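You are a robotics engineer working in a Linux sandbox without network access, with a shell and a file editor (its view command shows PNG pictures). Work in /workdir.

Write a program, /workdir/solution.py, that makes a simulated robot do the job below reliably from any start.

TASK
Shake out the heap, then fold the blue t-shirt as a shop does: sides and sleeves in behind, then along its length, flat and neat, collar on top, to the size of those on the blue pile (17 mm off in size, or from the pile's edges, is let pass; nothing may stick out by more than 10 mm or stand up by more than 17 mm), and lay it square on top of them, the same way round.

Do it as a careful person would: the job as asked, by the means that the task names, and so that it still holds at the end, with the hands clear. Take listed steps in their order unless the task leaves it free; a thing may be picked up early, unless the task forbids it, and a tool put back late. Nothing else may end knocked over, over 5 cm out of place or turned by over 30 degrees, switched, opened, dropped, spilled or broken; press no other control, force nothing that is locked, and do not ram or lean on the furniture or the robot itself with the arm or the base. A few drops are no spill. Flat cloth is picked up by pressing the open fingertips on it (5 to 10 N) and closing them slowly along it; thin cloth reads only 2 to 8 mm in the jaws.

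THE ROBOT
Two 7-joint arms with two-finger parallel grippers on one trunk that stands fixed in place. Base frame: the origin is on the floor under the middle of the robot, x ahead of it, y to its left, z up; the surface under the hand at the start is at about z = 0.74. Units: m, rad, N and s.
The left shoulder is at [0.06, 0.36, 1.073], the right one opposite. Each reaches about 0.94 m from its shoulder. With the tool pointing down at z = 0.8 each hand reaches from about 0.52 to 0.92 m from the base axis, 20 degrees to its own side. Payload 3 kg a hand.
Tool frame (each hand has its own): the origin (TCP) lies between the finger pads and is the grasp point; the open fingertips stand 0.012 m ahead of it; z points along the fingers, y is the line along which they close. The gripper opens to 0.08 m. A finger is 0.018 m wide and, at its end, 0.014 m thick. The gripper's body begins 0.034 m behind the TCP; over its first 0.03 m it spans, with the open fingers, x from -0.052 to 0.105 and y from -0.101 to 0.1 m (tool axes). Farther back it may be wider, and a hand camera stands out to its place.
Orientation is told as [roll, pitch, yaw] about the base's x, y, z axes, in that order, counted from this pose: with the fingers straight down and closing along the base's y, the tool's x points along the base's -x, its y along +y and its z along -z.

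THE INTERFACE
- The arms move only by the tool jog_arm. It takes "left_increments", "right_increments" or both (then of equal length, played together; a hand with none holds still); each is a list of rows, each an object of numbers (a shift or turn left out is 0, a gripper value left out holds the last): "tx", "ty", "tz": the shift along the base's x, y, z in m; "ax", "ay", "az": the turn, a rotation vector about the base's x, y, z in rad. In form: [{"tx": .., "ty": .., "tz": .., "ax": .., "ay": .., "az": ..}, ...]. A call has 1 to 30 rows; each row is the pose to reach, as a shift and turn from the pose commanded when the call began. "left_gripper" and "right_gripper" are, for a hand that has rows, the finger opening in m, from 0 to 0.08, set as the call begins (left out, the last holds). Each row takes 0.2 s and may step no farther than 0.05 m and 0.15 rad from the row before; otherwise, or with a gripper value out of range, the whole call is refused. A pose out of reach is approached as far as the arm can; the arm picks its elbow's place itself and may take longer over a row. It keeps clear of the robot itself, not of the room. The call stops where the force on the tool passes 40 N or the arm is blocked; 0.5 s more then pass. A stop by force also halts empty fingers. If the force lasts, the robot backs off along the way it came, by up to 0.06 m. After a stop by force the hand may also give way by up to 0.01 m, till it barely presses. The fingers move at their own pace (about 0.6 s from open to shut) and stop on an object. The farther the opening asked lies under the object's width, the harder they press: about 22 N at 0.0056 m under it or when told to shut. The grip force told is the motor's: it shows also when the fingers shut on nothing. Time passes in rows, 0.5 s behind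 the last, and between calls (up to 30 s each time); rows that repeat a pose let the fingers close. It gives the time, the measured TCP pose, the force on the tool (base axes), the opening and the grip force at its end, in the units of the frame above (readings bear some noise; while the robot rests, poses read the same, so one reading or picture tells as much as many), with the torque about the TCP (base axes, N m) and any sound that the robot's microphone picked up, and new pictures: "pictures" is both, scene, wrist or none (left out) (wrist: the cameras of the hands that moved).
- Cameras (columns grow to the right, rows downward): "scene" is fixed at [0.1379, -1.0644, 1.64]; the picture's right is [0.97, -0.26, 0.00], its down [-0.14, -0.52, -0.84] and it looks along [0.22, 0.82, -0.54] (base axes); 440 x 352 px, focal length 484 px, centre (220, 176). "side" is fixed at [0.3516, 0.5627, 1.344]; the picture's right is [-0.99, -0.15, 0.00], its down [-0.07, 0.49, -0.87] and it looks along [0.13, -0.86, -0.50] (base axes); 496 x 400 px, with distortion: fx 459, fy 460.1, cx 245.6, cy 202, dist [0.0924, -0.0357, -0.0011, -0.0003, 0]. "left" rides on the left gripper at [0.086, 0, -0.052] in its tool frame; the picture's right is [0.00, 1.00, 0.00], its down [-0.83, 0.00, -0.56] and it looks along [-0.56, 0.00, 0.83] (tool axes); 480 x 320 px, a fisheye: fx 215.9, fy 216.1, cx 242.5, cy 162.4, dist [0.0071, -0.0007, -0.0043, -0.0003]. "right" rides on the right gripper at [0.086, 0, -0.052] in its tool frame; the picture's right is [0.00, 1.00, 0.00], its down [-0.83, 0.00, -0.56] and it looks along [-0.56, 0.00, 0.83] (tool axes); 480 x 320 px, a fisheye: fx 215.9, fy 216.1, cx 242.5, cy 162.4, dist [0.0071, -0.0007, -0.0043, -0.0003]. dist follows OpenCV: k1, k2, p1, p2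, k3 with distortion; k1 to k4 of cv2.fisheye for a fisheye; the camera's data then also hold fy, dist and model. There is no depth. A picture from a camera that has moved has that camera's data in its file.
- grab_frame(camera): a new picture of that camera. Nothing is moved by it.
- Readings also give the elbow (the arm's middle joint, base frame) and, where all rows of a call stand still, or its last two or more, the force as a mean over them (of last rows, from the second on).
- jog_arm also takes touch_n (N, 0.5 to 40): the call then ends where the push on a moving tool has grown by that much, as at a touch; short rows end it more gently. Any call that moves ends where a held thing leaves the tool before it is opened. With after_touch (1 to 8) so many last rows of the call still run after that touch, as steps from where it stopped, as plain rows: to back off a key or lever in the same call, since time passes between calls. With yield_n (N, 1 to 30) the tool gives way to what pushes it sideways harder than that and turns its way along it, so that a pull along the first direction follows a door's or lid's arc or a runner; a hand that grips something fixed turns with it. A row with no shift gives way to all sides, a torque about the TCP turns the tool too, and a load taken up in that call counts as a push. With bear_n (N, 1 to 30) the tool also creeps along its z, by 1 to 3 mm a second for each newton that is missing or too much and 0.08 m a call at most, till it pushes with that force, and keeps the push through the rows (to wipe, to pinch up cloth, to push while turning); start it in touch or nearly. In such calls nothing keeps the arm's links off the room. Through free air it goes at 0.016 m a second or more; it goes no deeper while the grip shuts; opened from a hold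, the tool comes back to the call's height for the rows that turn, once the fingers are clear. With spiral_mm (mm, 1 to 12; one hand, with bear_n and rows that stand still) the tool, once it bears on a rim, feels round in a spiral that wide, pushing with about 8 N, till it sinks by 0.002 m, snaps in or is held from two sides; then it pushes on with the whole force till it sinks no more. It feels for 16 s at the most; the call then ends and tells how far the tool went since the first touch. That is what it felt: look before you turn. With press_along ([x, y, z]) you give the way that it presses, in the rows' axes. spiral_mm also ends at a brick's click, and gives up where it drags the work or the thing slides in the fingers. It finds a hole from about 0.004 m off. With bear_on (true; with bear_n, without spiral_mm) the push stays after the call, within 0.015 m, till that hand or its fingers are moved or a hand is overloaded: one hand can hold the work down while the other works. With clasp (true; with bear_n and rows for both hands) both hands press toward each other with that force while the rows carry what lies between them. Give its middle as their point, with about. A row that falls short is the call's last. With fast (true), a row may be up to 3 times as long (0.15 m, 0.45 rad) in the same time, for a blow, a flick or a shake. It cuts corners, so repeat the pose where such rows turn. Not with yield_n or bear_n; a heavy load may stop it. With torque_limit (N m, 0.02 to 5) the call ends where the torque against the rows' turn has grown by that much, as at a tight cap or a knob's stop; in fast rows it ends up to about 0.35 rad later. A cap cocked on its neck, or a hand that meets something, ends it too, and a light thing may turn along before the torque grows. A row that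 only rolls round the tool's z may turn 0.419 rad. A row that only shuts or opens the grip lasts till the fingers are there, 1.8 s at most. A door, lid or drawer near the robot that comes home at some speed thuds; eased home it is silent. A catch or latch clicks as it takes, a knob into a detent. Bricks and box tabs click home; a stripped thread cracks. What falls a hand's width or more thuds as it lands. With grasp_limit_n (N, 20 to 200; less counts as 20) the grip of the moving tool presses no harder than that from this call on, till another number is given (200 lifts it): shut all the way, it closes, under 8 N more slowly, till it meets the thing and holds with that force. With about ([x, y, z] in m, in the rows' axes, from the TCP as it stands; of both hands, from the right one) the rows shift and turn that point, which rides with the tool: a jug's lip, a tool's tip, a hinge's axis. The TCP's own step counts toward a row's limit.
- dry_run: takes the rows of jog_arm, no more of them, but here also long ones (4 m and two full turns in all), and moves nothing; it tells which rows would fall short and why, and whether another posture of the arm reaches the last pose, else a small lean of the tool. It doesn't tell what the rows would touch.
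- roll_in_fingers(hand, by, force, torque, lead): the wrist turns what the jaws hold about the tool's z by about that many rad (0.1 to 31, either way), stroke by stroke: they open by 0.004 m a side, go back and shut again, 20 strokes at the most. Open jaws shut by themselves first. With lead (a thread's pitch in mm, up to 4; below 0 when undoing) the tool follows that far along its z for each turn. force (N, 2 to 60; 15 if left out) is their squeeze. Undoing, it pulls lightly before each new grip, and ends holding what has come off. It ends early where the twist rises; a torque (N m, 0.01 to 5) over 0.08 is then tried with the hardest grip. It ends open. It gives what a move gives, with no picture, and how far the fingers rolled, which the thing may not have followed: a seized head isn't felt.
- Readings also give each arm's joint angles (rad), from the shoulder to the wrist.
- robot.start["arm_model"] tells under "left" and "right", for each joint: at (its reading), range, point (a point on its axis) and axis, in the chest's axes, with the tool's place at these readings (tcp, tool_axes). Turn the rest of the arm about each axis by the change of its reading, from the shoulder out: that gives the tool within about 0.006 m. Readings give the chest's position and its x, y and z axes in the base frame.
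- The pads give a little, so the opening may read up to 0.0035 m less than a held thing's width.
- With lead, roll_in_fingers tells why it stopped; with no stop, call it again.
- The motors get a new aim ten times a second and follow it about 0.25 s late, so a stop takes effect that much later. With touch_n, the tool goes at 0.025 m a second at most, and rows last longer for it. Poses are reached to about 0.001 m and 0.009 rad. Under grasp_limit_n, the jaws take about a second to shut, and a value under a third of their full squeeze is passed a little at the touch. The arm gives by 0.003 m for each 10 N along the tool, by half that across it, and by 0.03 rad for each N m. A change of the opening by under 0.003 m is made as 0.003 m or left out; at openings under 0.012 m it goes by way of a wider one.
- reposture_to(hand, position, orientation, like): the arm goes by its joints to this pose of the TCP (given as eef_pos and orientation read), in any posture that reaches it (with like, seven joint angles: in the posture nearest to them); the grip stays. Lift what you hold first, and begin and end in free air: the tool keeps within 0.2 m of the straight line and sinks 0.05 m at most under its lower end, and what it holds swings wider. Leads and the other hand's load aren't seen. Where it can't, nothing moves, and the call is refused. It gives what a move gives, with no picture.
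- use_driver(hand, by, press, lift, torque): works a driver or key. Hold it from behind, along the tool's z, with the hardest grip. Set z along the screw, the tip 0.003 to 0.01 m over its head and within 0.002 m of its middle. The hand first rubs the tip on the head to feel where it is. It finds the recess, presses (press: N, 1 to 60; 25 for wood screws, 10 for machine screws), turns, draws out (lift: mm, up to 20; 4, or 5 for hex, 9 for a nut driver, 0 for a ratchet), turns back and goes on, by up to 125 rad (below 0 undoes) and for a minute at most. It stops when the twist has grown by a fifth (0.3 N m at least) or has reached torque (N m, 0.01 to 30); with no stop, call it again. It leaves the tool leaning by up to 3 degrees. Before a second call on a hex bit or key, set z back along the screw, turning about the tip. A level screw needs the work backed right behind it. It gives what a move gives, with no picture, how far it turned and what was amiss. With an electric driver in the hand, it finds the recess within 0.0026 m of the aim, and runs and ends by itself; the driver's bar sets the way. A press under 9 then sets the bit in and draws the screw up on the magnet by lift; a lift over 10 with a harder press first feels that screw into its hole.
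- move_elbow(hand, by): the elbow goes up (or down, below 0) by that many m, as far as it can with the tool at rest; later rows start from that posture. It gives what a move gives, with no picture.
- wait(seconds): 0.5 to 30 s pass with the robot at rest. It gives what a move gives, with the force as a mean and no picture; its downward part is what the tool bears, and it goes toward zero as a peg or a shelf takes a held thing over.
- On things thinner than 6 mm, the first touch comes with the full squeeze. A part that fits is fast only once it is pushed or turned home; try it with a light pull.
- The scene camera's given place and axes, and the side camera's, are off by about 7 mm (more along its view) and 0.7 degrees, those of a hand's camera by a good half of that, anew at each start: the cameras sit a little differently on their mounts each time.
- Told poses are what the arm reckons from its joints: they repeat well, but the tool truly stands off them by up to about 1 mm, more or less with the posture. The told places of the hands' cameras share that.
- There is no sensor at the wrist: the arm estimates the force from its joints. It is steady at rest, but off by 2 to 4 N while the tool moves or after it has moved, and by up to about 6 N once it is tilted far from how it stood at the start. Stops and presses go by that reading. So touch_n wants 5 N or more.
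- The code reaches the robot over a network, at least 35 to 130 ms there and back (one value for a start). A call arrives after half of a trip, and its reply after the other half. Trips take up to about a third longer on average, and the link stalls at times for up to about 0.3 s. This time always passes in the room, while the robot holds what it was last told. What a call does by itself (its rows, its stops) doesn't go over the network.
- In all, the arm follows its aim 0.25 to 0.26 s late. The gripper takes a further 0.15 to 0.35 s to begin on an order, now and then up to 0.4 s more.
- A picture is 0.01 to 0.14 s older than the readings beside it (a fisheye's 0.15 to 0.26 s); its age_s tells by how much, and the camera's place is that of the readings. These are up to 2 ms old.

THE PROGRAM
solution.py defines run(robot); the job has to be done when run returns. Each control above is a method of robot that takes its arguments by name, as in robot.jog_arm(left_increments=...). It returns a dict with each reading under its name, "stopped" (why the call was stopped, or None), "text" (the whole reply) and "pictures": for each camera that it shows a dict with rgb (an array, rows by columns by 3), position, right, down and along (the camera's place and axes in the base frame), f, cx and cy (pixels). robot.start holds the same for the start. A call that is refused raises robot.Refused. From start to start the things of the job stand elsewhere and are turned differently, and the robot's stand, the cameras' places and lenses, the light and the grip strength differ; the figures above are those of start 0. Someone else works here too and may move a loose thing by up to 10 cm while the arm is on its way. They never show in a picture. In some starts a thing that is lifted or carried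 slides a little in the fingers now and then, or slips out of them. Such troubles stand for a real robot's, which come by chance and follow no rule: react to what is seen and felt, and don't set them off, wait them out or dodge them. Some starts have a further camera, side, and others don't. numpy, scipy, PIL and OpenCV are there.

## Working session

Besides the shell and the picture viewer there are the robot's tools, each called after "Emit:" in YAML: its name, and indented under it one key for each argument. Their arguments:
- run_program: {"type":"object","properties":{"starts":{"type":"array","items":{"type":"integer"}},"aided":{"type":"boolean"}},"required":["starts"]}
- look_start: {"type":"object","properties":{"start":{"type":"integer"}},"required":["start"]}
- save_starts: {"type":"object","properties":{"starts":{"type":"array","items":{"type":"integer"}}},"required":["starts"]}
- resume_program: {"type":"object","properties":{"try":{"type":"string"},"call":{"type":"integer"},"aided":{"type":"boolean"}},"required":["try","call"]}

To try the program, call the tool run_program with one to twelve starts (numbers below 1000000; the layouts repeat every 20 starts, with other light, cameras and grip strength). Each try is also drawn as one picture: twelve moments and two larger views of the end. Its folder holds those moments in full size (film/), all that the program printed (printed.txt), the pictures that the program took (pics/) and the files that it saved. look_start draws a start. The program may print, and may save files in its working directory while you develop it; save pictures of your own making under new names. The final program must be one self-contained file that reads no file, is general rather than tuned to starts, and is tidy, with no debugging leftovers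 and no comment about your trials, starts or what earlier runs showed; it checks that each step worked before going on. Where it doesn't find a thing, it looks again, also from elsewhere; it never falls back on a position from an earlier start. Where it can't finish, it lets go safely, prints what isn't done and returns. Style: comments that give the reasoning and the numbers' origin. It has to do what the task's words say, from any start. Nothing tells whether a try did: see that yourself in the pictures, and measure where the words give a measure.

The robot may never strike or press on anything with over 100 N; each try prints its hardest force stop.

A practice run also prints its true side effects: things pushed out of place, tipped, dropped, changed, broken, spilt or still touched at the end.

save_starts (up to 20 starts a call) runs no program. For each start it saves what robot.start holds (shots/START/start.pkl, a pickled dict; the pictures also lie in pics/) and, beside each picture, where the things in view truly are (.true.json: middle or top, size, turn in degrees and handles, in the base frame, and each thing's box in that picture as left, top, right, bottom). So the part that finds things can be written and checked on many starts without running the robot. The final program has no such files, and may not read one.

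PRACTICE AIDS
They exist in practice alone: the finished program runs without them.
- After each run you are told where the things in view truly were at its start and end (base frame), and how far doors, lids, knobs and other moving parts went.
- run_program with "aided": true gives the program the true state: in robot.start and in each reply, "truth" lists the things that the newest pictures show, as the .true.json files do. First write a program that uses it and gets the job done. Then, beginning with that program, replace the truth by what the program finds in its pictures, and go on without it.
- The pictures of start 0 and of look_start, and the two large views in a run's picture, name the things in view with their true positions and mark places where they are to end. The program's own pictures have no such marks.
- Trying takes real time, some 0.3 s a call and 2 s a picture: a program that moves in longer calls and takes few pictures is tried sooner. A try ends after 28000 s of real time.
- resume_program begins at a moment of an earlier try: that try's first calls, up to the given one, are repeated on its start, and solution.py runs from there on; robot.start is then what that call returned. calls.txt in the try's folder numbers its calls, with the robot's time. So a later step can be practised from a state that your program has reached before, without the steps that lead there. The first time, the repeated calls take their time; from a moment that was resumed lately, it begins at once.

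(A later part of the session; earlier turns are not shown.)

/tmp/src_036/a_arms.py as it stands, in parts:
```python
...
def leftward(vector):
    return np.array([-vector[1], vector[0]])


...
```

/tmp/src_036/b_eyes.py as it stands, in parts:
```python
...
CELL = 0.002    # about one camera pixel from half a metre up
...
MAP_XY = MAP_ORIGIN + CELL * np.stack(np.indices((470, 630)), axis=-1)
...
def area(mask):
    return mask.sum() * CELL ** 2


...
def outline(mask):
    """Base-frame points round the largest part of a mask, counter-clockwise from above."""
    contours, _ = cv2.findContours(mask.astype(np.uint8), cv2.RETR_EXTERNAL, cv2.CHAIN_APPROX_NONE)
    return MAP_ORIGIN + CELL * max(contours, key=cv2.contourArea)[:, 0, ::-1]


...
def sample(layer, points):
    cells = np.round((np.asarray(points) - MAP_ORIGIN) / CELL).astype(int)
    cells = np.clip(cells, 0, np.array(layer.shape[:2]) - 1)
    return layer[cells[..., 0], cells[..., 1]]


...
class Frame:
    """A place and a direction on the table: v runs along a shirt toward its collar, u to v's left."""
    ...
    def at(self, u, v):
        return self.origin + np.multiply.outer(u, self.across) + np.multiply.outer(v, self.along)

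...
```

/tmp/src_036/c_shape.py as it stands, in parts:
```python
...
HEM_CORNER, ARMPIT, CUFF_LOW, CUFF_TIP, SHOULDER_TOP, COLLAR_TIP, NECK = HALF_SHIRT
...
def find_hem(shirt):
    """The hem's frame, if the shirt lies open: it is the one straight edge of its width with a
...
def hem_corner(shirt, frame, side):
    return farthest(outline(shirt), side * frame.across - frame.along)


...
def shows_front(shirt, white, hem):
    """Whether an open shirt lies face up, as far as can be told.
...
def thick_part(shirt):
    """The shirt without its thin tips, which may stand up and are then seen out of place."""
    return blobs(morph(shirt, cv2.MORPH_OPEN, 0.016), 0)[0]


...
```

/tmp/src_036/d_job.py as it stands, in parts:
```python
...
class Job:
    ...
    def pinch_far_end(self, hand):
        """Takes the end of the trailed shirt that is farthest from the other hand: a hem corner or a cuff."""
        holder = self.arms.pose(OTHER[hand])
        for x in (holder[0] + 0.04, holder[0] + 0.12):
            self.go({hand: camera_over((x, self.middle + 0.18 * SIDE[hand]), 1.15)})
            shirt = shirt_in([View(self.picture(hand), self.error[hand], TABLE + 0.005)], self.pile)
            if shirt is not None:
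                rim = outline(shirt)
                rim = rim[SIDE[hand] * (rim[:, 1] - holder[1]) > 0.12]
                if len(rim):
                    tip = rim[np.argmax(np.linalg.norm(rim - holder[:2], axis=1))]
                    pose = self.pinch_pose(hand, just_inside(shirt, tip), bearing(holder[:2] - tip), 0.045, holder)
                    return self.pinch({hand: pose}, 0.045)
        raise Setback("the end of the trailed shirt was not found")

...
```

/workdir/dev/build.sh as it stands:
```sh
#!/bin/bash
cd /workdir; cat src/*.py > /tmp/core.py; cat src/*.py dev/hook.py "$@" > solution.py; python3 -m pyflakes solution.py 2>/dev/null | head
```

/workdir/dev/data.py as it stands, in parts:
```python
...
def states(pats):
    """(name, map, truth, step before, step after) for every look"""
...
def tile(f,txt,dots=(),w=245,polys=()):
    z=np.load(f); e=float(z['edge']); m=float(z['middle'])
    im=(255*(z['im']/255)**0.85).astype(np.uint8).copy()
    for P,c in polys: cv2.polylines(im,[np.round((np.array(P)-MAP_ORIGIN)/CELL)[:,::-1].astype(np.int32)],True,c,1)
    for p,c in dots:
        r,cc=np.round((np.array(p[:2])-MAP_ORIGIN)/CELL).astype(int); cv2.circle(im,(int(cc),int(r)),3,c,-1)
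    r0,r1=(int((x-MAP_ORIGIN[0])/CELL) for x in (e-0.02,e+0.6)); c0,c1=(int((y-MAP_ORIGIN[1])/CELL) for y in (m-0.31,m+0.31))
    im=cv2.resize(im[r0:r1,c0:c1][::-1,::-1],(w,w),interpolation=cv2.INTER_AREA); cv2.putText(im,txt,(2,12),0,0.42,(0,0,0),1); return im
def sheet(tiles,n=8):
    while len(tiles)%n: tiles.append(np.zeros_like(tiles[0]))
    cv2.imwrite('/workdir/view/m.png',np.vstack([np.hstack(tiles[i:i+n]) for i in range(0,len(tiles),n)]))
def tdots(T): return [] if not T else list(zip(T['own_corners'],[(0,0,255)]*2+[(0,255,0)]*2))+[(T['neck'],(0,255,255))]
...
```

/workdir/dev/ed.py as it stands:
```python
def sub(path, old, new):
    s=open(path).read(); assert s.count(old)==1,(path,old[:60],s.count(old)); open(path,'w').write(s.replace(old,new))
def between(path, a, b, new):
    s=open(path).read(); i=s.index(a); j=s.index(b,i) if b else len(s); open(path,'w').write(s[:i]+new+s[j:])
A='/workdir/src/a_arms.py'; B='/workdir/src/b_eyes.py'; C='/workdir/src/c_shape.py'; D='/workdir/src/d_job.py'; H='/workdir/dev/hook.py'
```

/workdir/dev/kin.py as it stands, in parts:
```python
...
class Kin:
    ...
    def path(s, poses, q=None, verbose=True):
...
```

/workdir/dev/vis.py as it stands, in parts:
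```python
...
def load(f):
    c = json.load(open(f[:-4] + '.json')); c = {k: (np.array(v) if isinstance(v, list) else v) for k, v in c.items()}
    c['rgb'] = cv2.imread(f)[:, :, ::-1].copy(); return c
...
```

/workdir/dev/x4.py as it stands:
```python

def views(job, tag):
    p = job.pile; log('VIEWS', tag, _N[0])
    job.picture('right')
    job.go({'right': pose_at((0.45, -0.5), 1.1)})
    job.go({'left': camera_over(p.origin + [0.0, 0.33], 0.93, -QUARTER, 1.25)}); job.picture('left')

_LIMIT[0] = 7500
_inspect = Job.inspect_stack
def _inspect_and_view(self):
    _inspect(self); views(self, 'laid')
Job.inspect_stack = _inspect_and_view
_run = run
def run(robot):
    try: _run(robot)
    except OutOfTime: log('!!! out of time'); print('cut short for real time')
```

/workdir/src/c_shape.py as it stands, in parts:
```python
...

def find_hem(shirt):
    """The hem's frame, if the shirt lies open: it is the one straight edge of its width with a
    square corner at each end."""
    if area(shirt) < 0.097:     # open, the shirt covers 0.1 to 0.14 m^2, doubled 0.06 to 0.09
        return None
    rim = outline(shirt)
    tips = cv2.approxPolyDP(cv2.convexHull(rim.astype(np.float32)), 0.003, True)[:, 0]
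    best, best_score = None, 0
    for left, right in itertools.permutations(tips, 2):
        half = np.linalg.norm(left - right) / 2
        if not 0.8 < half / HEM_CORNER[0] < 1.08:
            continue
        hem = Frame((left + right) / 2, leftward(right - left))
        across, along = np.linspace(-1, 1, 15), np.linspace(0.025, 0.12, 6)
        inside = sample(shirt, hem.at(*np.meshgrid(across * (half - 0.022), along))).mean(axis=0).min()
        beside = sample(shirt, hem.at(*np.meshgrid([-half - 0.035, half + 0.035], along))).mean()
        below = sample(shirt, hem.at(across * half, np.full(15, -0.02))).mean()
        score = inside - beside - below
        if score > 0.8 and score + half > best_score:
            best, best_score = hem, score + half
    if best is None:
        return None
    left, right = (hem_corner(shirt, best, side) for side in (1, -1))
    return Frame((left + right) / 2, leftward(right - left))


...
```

View /workdir/view/m.png

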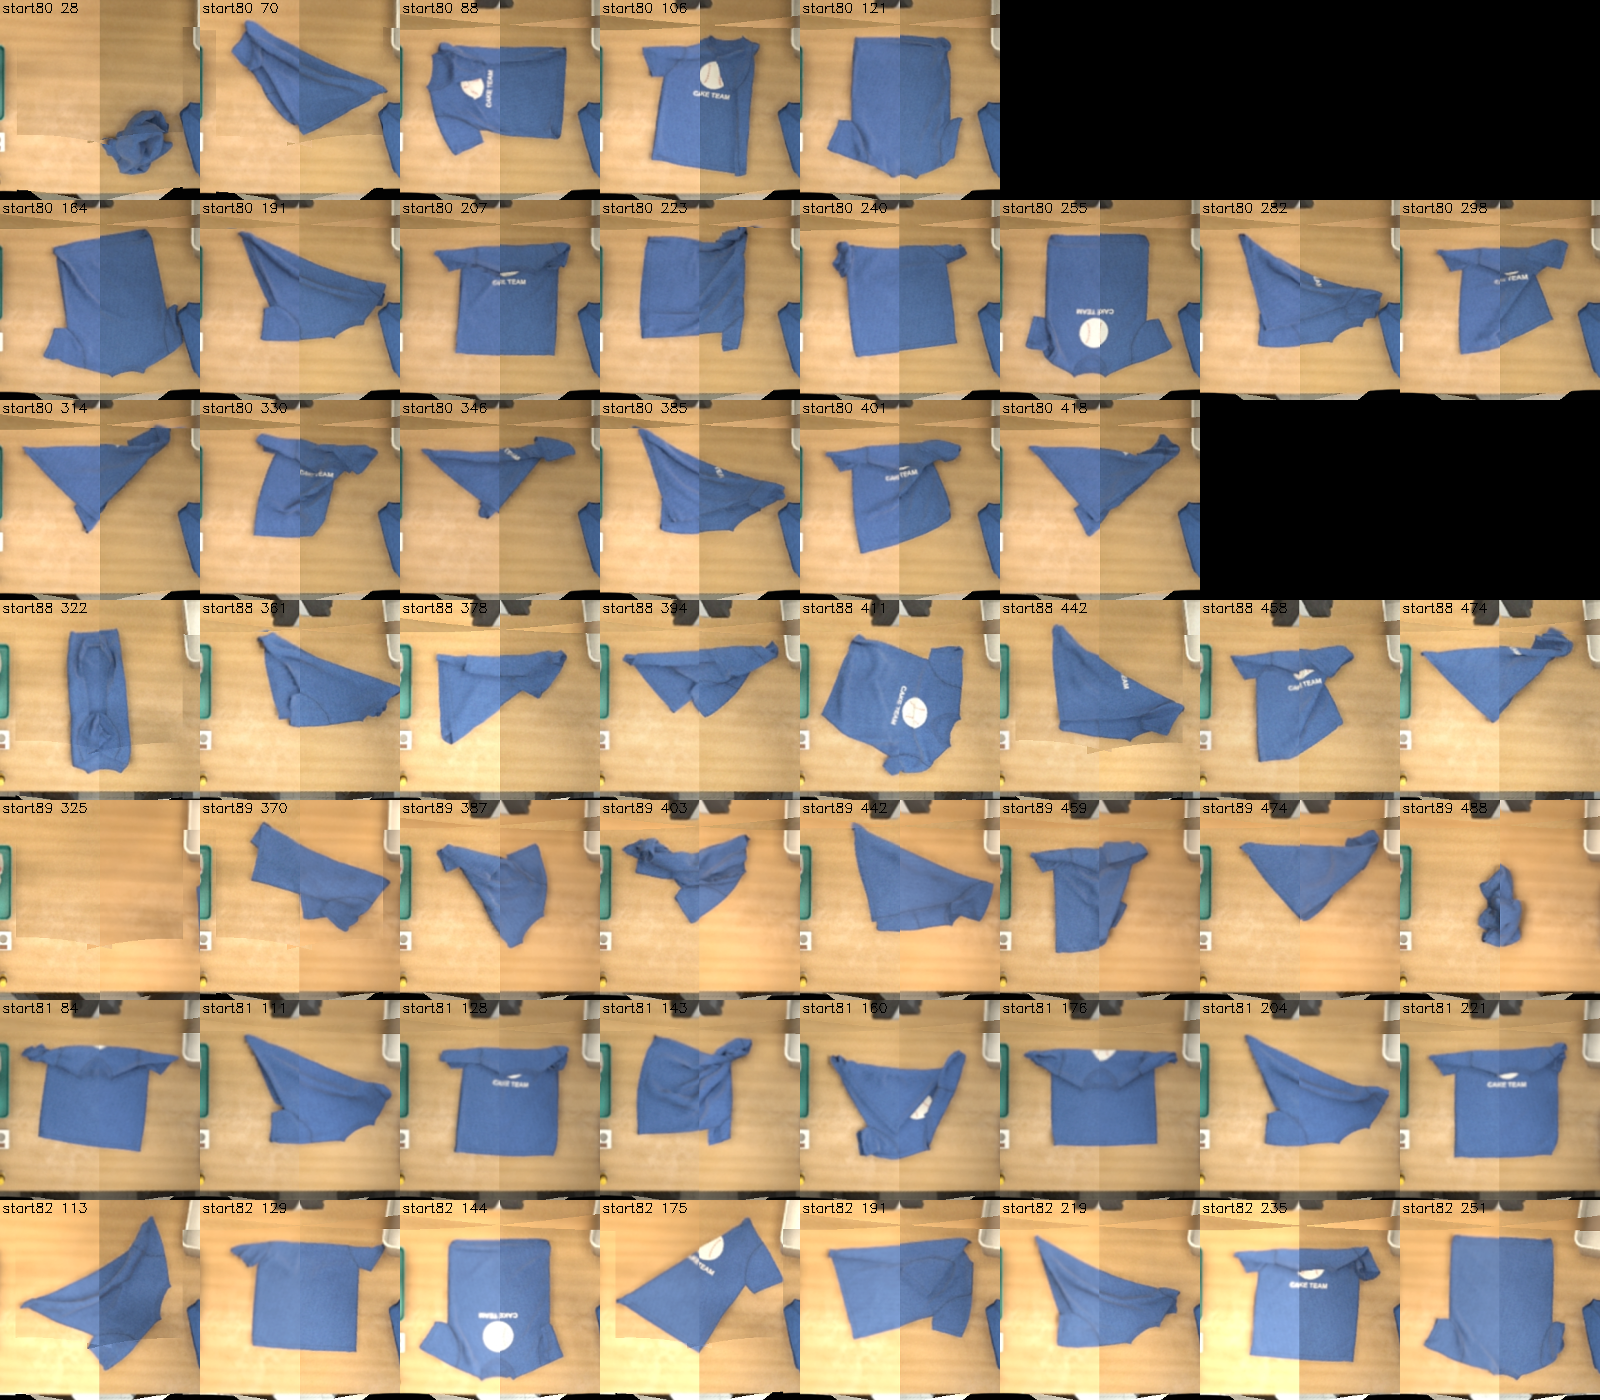

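```bash
cd /workdir; cat > dev/t_after.py <<'EOF'
import sys; sys.path[:0]=['/tmp','/workdir/dev']
from data import *
tiles=[]; n=0
for name,f,T,p,a in states(sys.argv[1:]):
    if not p.startswith('lay_by_cuffs'): continue
    z=np.load(f); s=z['shirt']
    if not s.any(): continue
    n+=1
    if find_hem(s) is None:
        P=MAP_XY[thick_part(s)]; top=np.percentile(P[:,0],97); depth=top-P[:,0].min()
        low=(P[:,0]<top-0.22).sum()*CELL**2
        tiles.append(tile(f,f'{name[1:]} {1000*area(s):.0f} d{1000*depth:.0f} {1000*low:.0f}',tdots(T),w=220))
print(n,len(tiles)); sheet(tiles[:63],9)
EOF
python3 dev/t_after.py '02[3-9]' '03?'
```

```text
101 33
```

View /workdir/view/m.png

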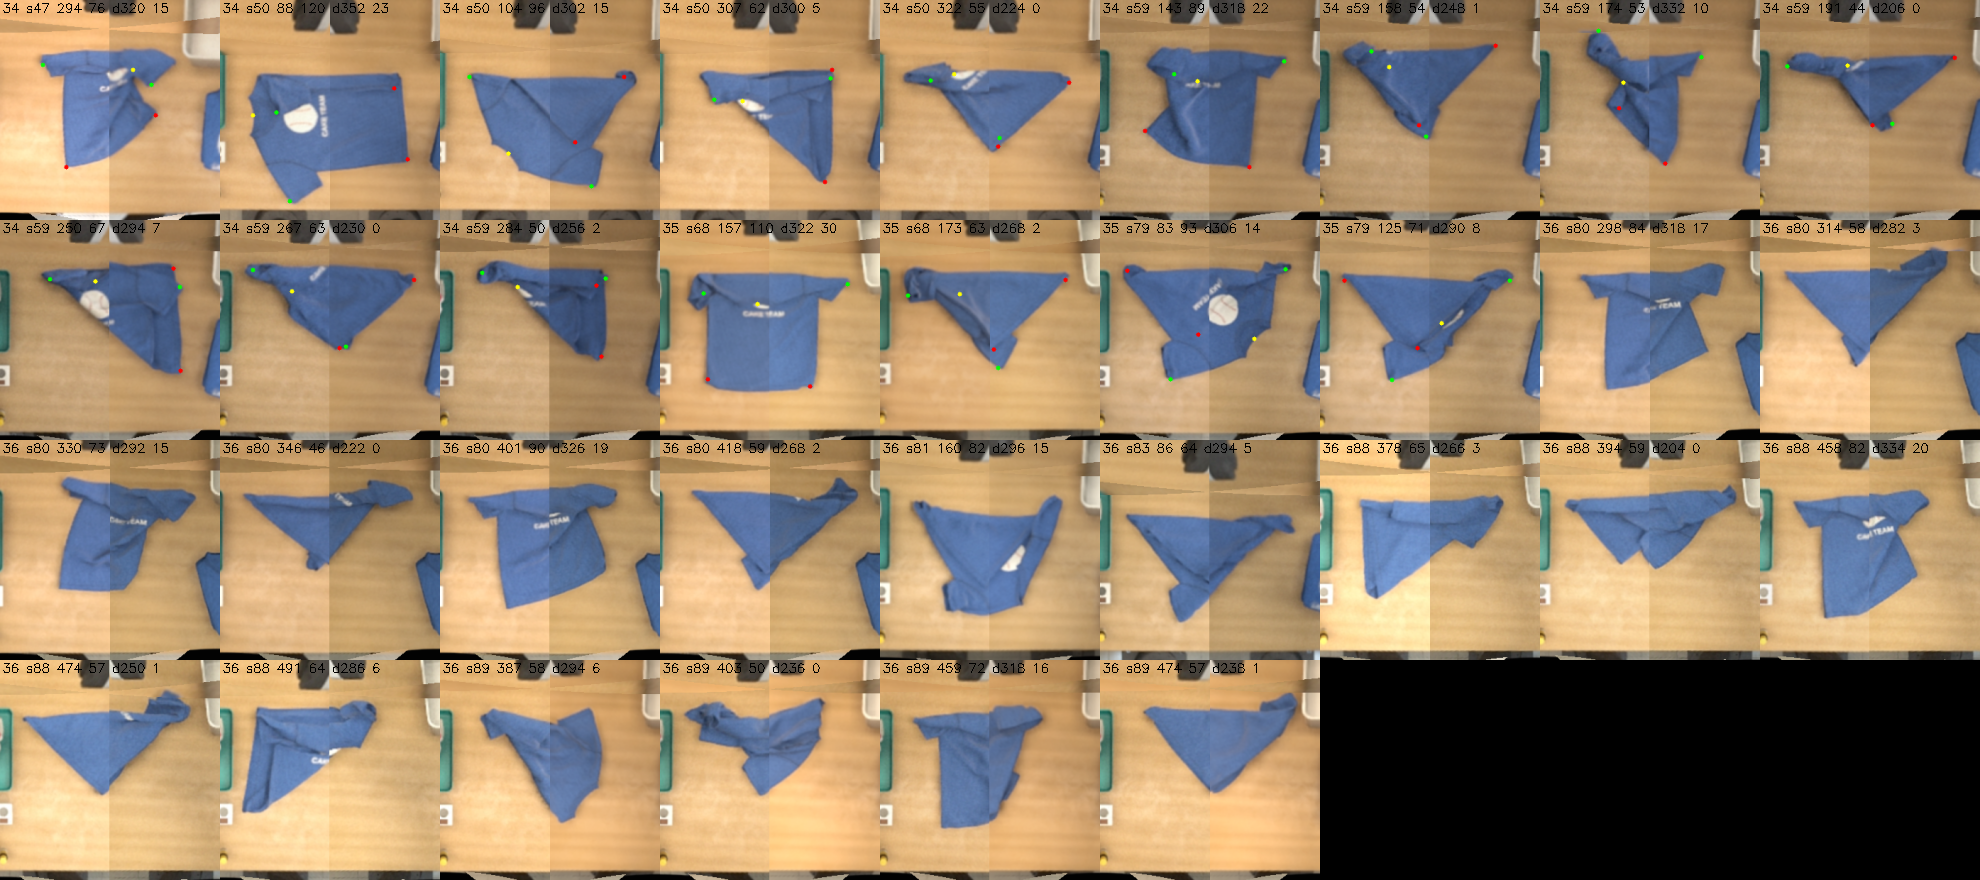

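```bash
cd /workdir; python3 dev/show7.py 036_start82 036_start83 036_start86 036_start87
```

```text
(no output)
```

View /workdir/view/m.png

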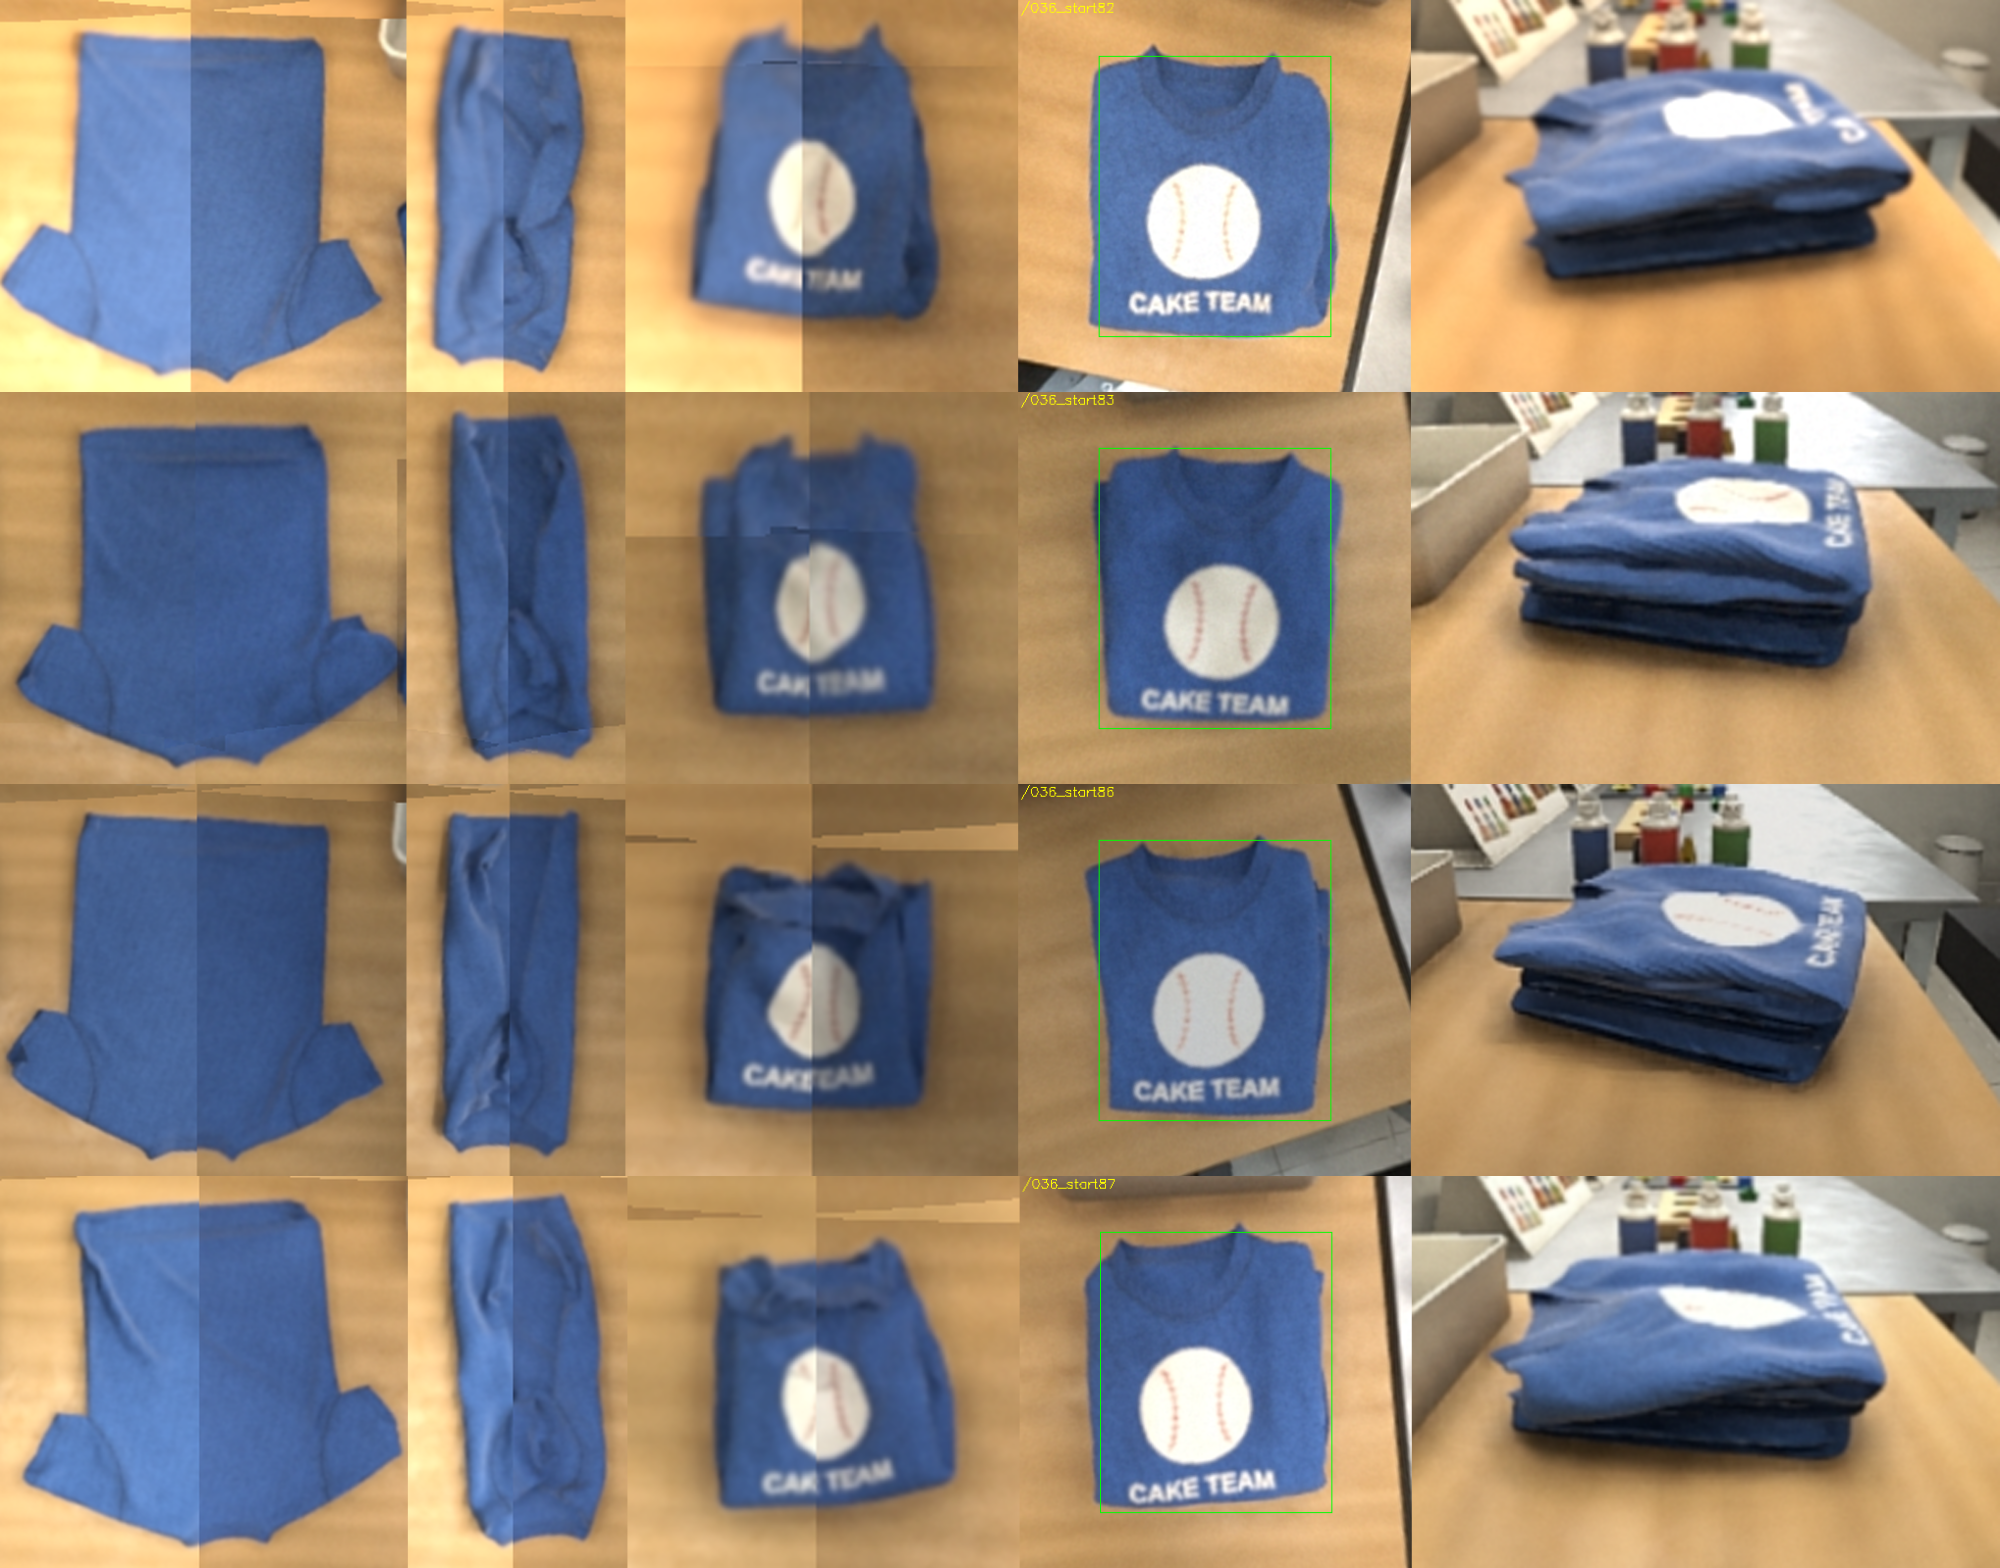

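```bash
cd /workdir; cat > /tmp/e.py <<'EOF'
import sys; sys.path.insert(0,'/workdir/dev')
from ed import *
between(C,'def find_hem(shirt):','    rim = outline(shirt)\n    tips = cv2.approx','''def find_hem(shirt, opened):
    """The hem's frame, if the shirt lies open: it is the one straight edge of its width with a square
    corner at each end. A shirt that was opened by laying it down along x has its hem across x, so
    such an edge is preferred then, and is taken even if a pleat narrows the body.
    """
''')
sub(C,'''        hem = Frame((left + right) / 2, leftward(right - left))
        across,''','''        hem = Frame((left + right) / 2, leftward(right - left))
        likely = opened and abs(hem.along[0]) > 0.8
        if size < (0.07 if likely else 0.097):      # open, the shirt covers 0.1 to 0.14 m^2, doubled 0.06 to 0.09
            continue
        across,''')
sub(C,"    rim = outline(shirt)\n    tips = cv2.approxPolyDP(cv2.convexHull(rim.astype","    rim, size = outline(shirt), area(shirt)\n    tips = cv2.approxPolyDP(cv2.convexHull(rim.astype")
sub(C,"score = inside - beside - below\n","score = inside - beside - below + 0.4 * likely\n")
EOF
python3 /tmp/e.py; dev/build.sh dev/x4.py
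cat > dev/t_after.py <<'EOF'
import sys; sys.path[:0]=['/tmp','/workdir/dev']
from data import *
tiles=[]; n=0
for name,f,T,p,a in states(sys.argv[1:]):
    if not p.startswith(('lay_by_cuffs','turn_over','open_sleeve')): continue
    z=np.load(f); s=z['shirt']
    if not s.any(): continue
    n+=1
    h0,h1=find_hem(s,False),find_hem(s,True)
    if (h0 is None)!=(h1 is None) or h0 and np.linalg.norm(h0.origin-h1.origin)>0.01 or (h1 is None and area(s)>0.07):
        pol=[([h.at(0.15,0),h.at(-0.15,0),h.at(0,0),h.at(0,0.1),h.at(0,0)],c) for h,c in ((h0,(0,0,255)),(h1,(0,255,0))) if h]
        dots=[(hem_corner(thick_part(s),h1,k),(255,255,255)) for k in (1,-1)] if h1 else []
        tiles.append(tile(f,f'{name[1:]} {1000*area(s):.0f} {"" if not h1 else "DU"[int(shows_front(s,z["white"],h1))]}',dots,w=220,polys=pol))
print(n,len(tiles)); sheet(tiles[:63],9)
EOF
python3 dev/t_after.py '02[0-9]' '03?'
```

```text
203 26
```

View /workdir/view/m.png

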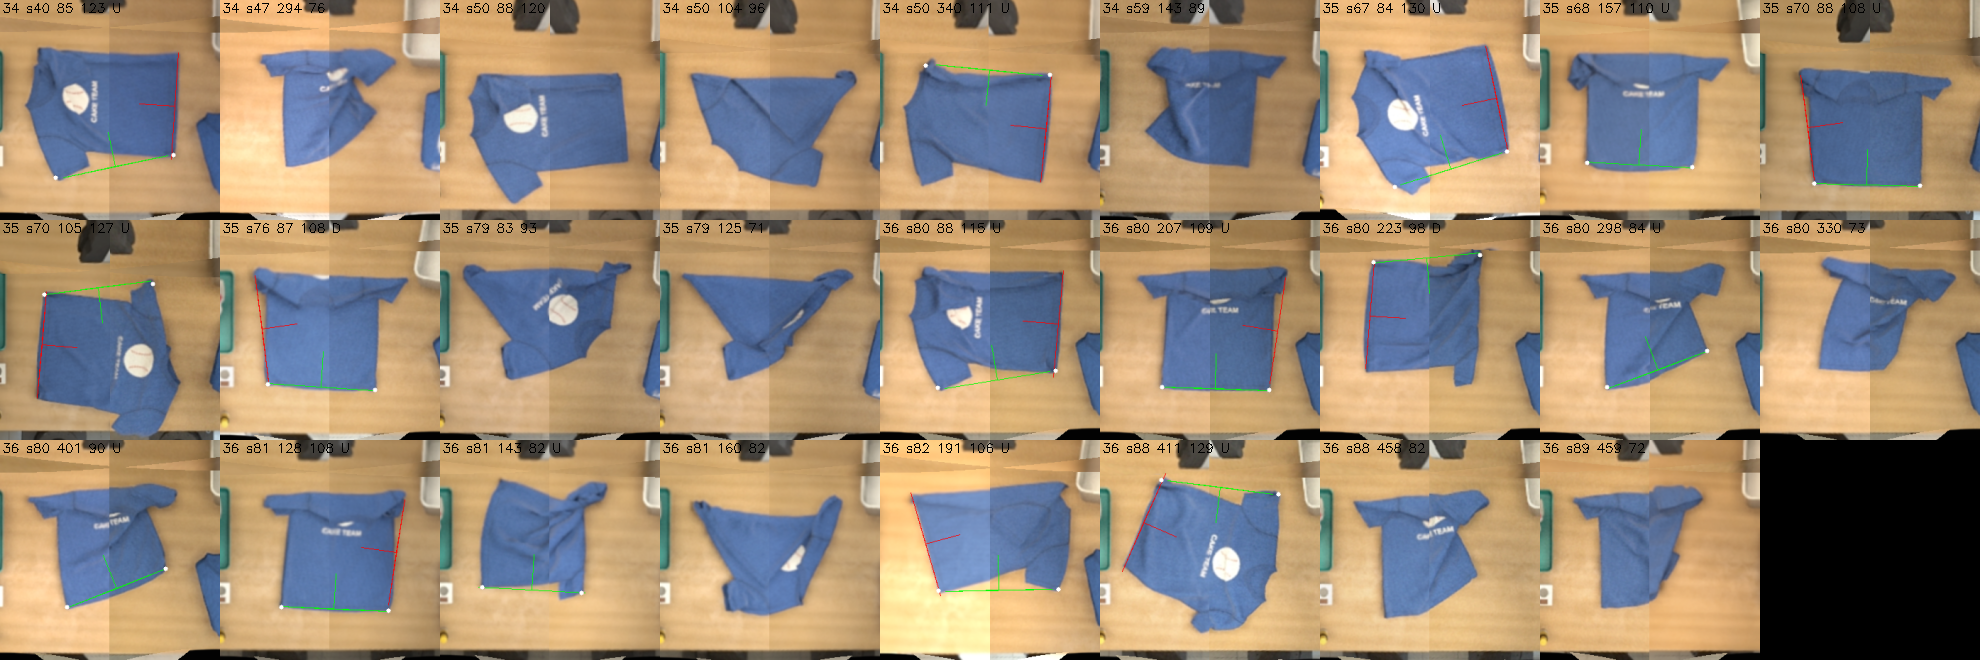

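```bash
cd /workdir; cat > /tmp/e.py <<'EOF'
import sys; sys.path.insert(0,'/workdir/dev')
from ed import *
between(C,'def find_hem(shirt, opened):','    if best is None:','''def find_hem(shirt, by_cuffs):
    """The hem's frame, if the shirt lies open: it is the one straight edge of its width with a square
    corner at each end. Laid down by its cuffs, the shirt has its hem toward the robot; so an edge
    without a notch is preferred there, and is taken even if a pleat makes the body taper.
    """
    rim, size = outline(shirt), area(shirt)
    tips = cv2.approxPolyDP(cv2.convexHull(rim.astype(np.float32)), 0.003, True)[:, 0]
    across, along = np.meshgrid(np.linspace(-1, 1, 31), np.linspace(0.025, 0.12, 6))
    best, best_score = None, 0
    for left, right in itertools.permutations(tips, 2):
        half = np.linalg.norm(left - right) / 2
        if not 0.8 < half / HEM_CORNER[0] < 1.08:
            continue
        hem = Frame((left + right) / 2, leftward(right - left))
        likely = by_cuffs and hem.along[0] > 0.8 and sample(shirt, hem.at(across * (half - 0.03), 0.012)).all()
        if size < (0.07 if likely else 0.097):      # open, the shirt covers 0.1 to 0.14 m^2, doubled 0.06 to 0.09
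            continue
        inside = sample(shirt, hem.at(across * (half - 0.022 - 0.4 * along * likely), along)).mean(axis=0).min()
        beside = sample(shirt, hem.at(across[:, [0, -1]] * (half + 0.035), along[:, :2])).mean()
        below = sample(shirt, hem.at(across * half, -0.02)).mean()
        score = inside - beside - below
        if score > 0.8 and score + half + likely > best_score:
            best, best_score = hem, score + half + likely
''')
EOF
python3 /tmp/e.py; dev/build.sh dev/x4.py; sed -i "s/h0,h1=find_hem(s,False),find_hem(s,True)/h0,h1=find_hem(s,False),find_hem(s,p.startswith('lay_by'))/" dev/t_after.py; python3 dev/t_after.py '02[0-9]' '03?'
```

```text
203 17
```

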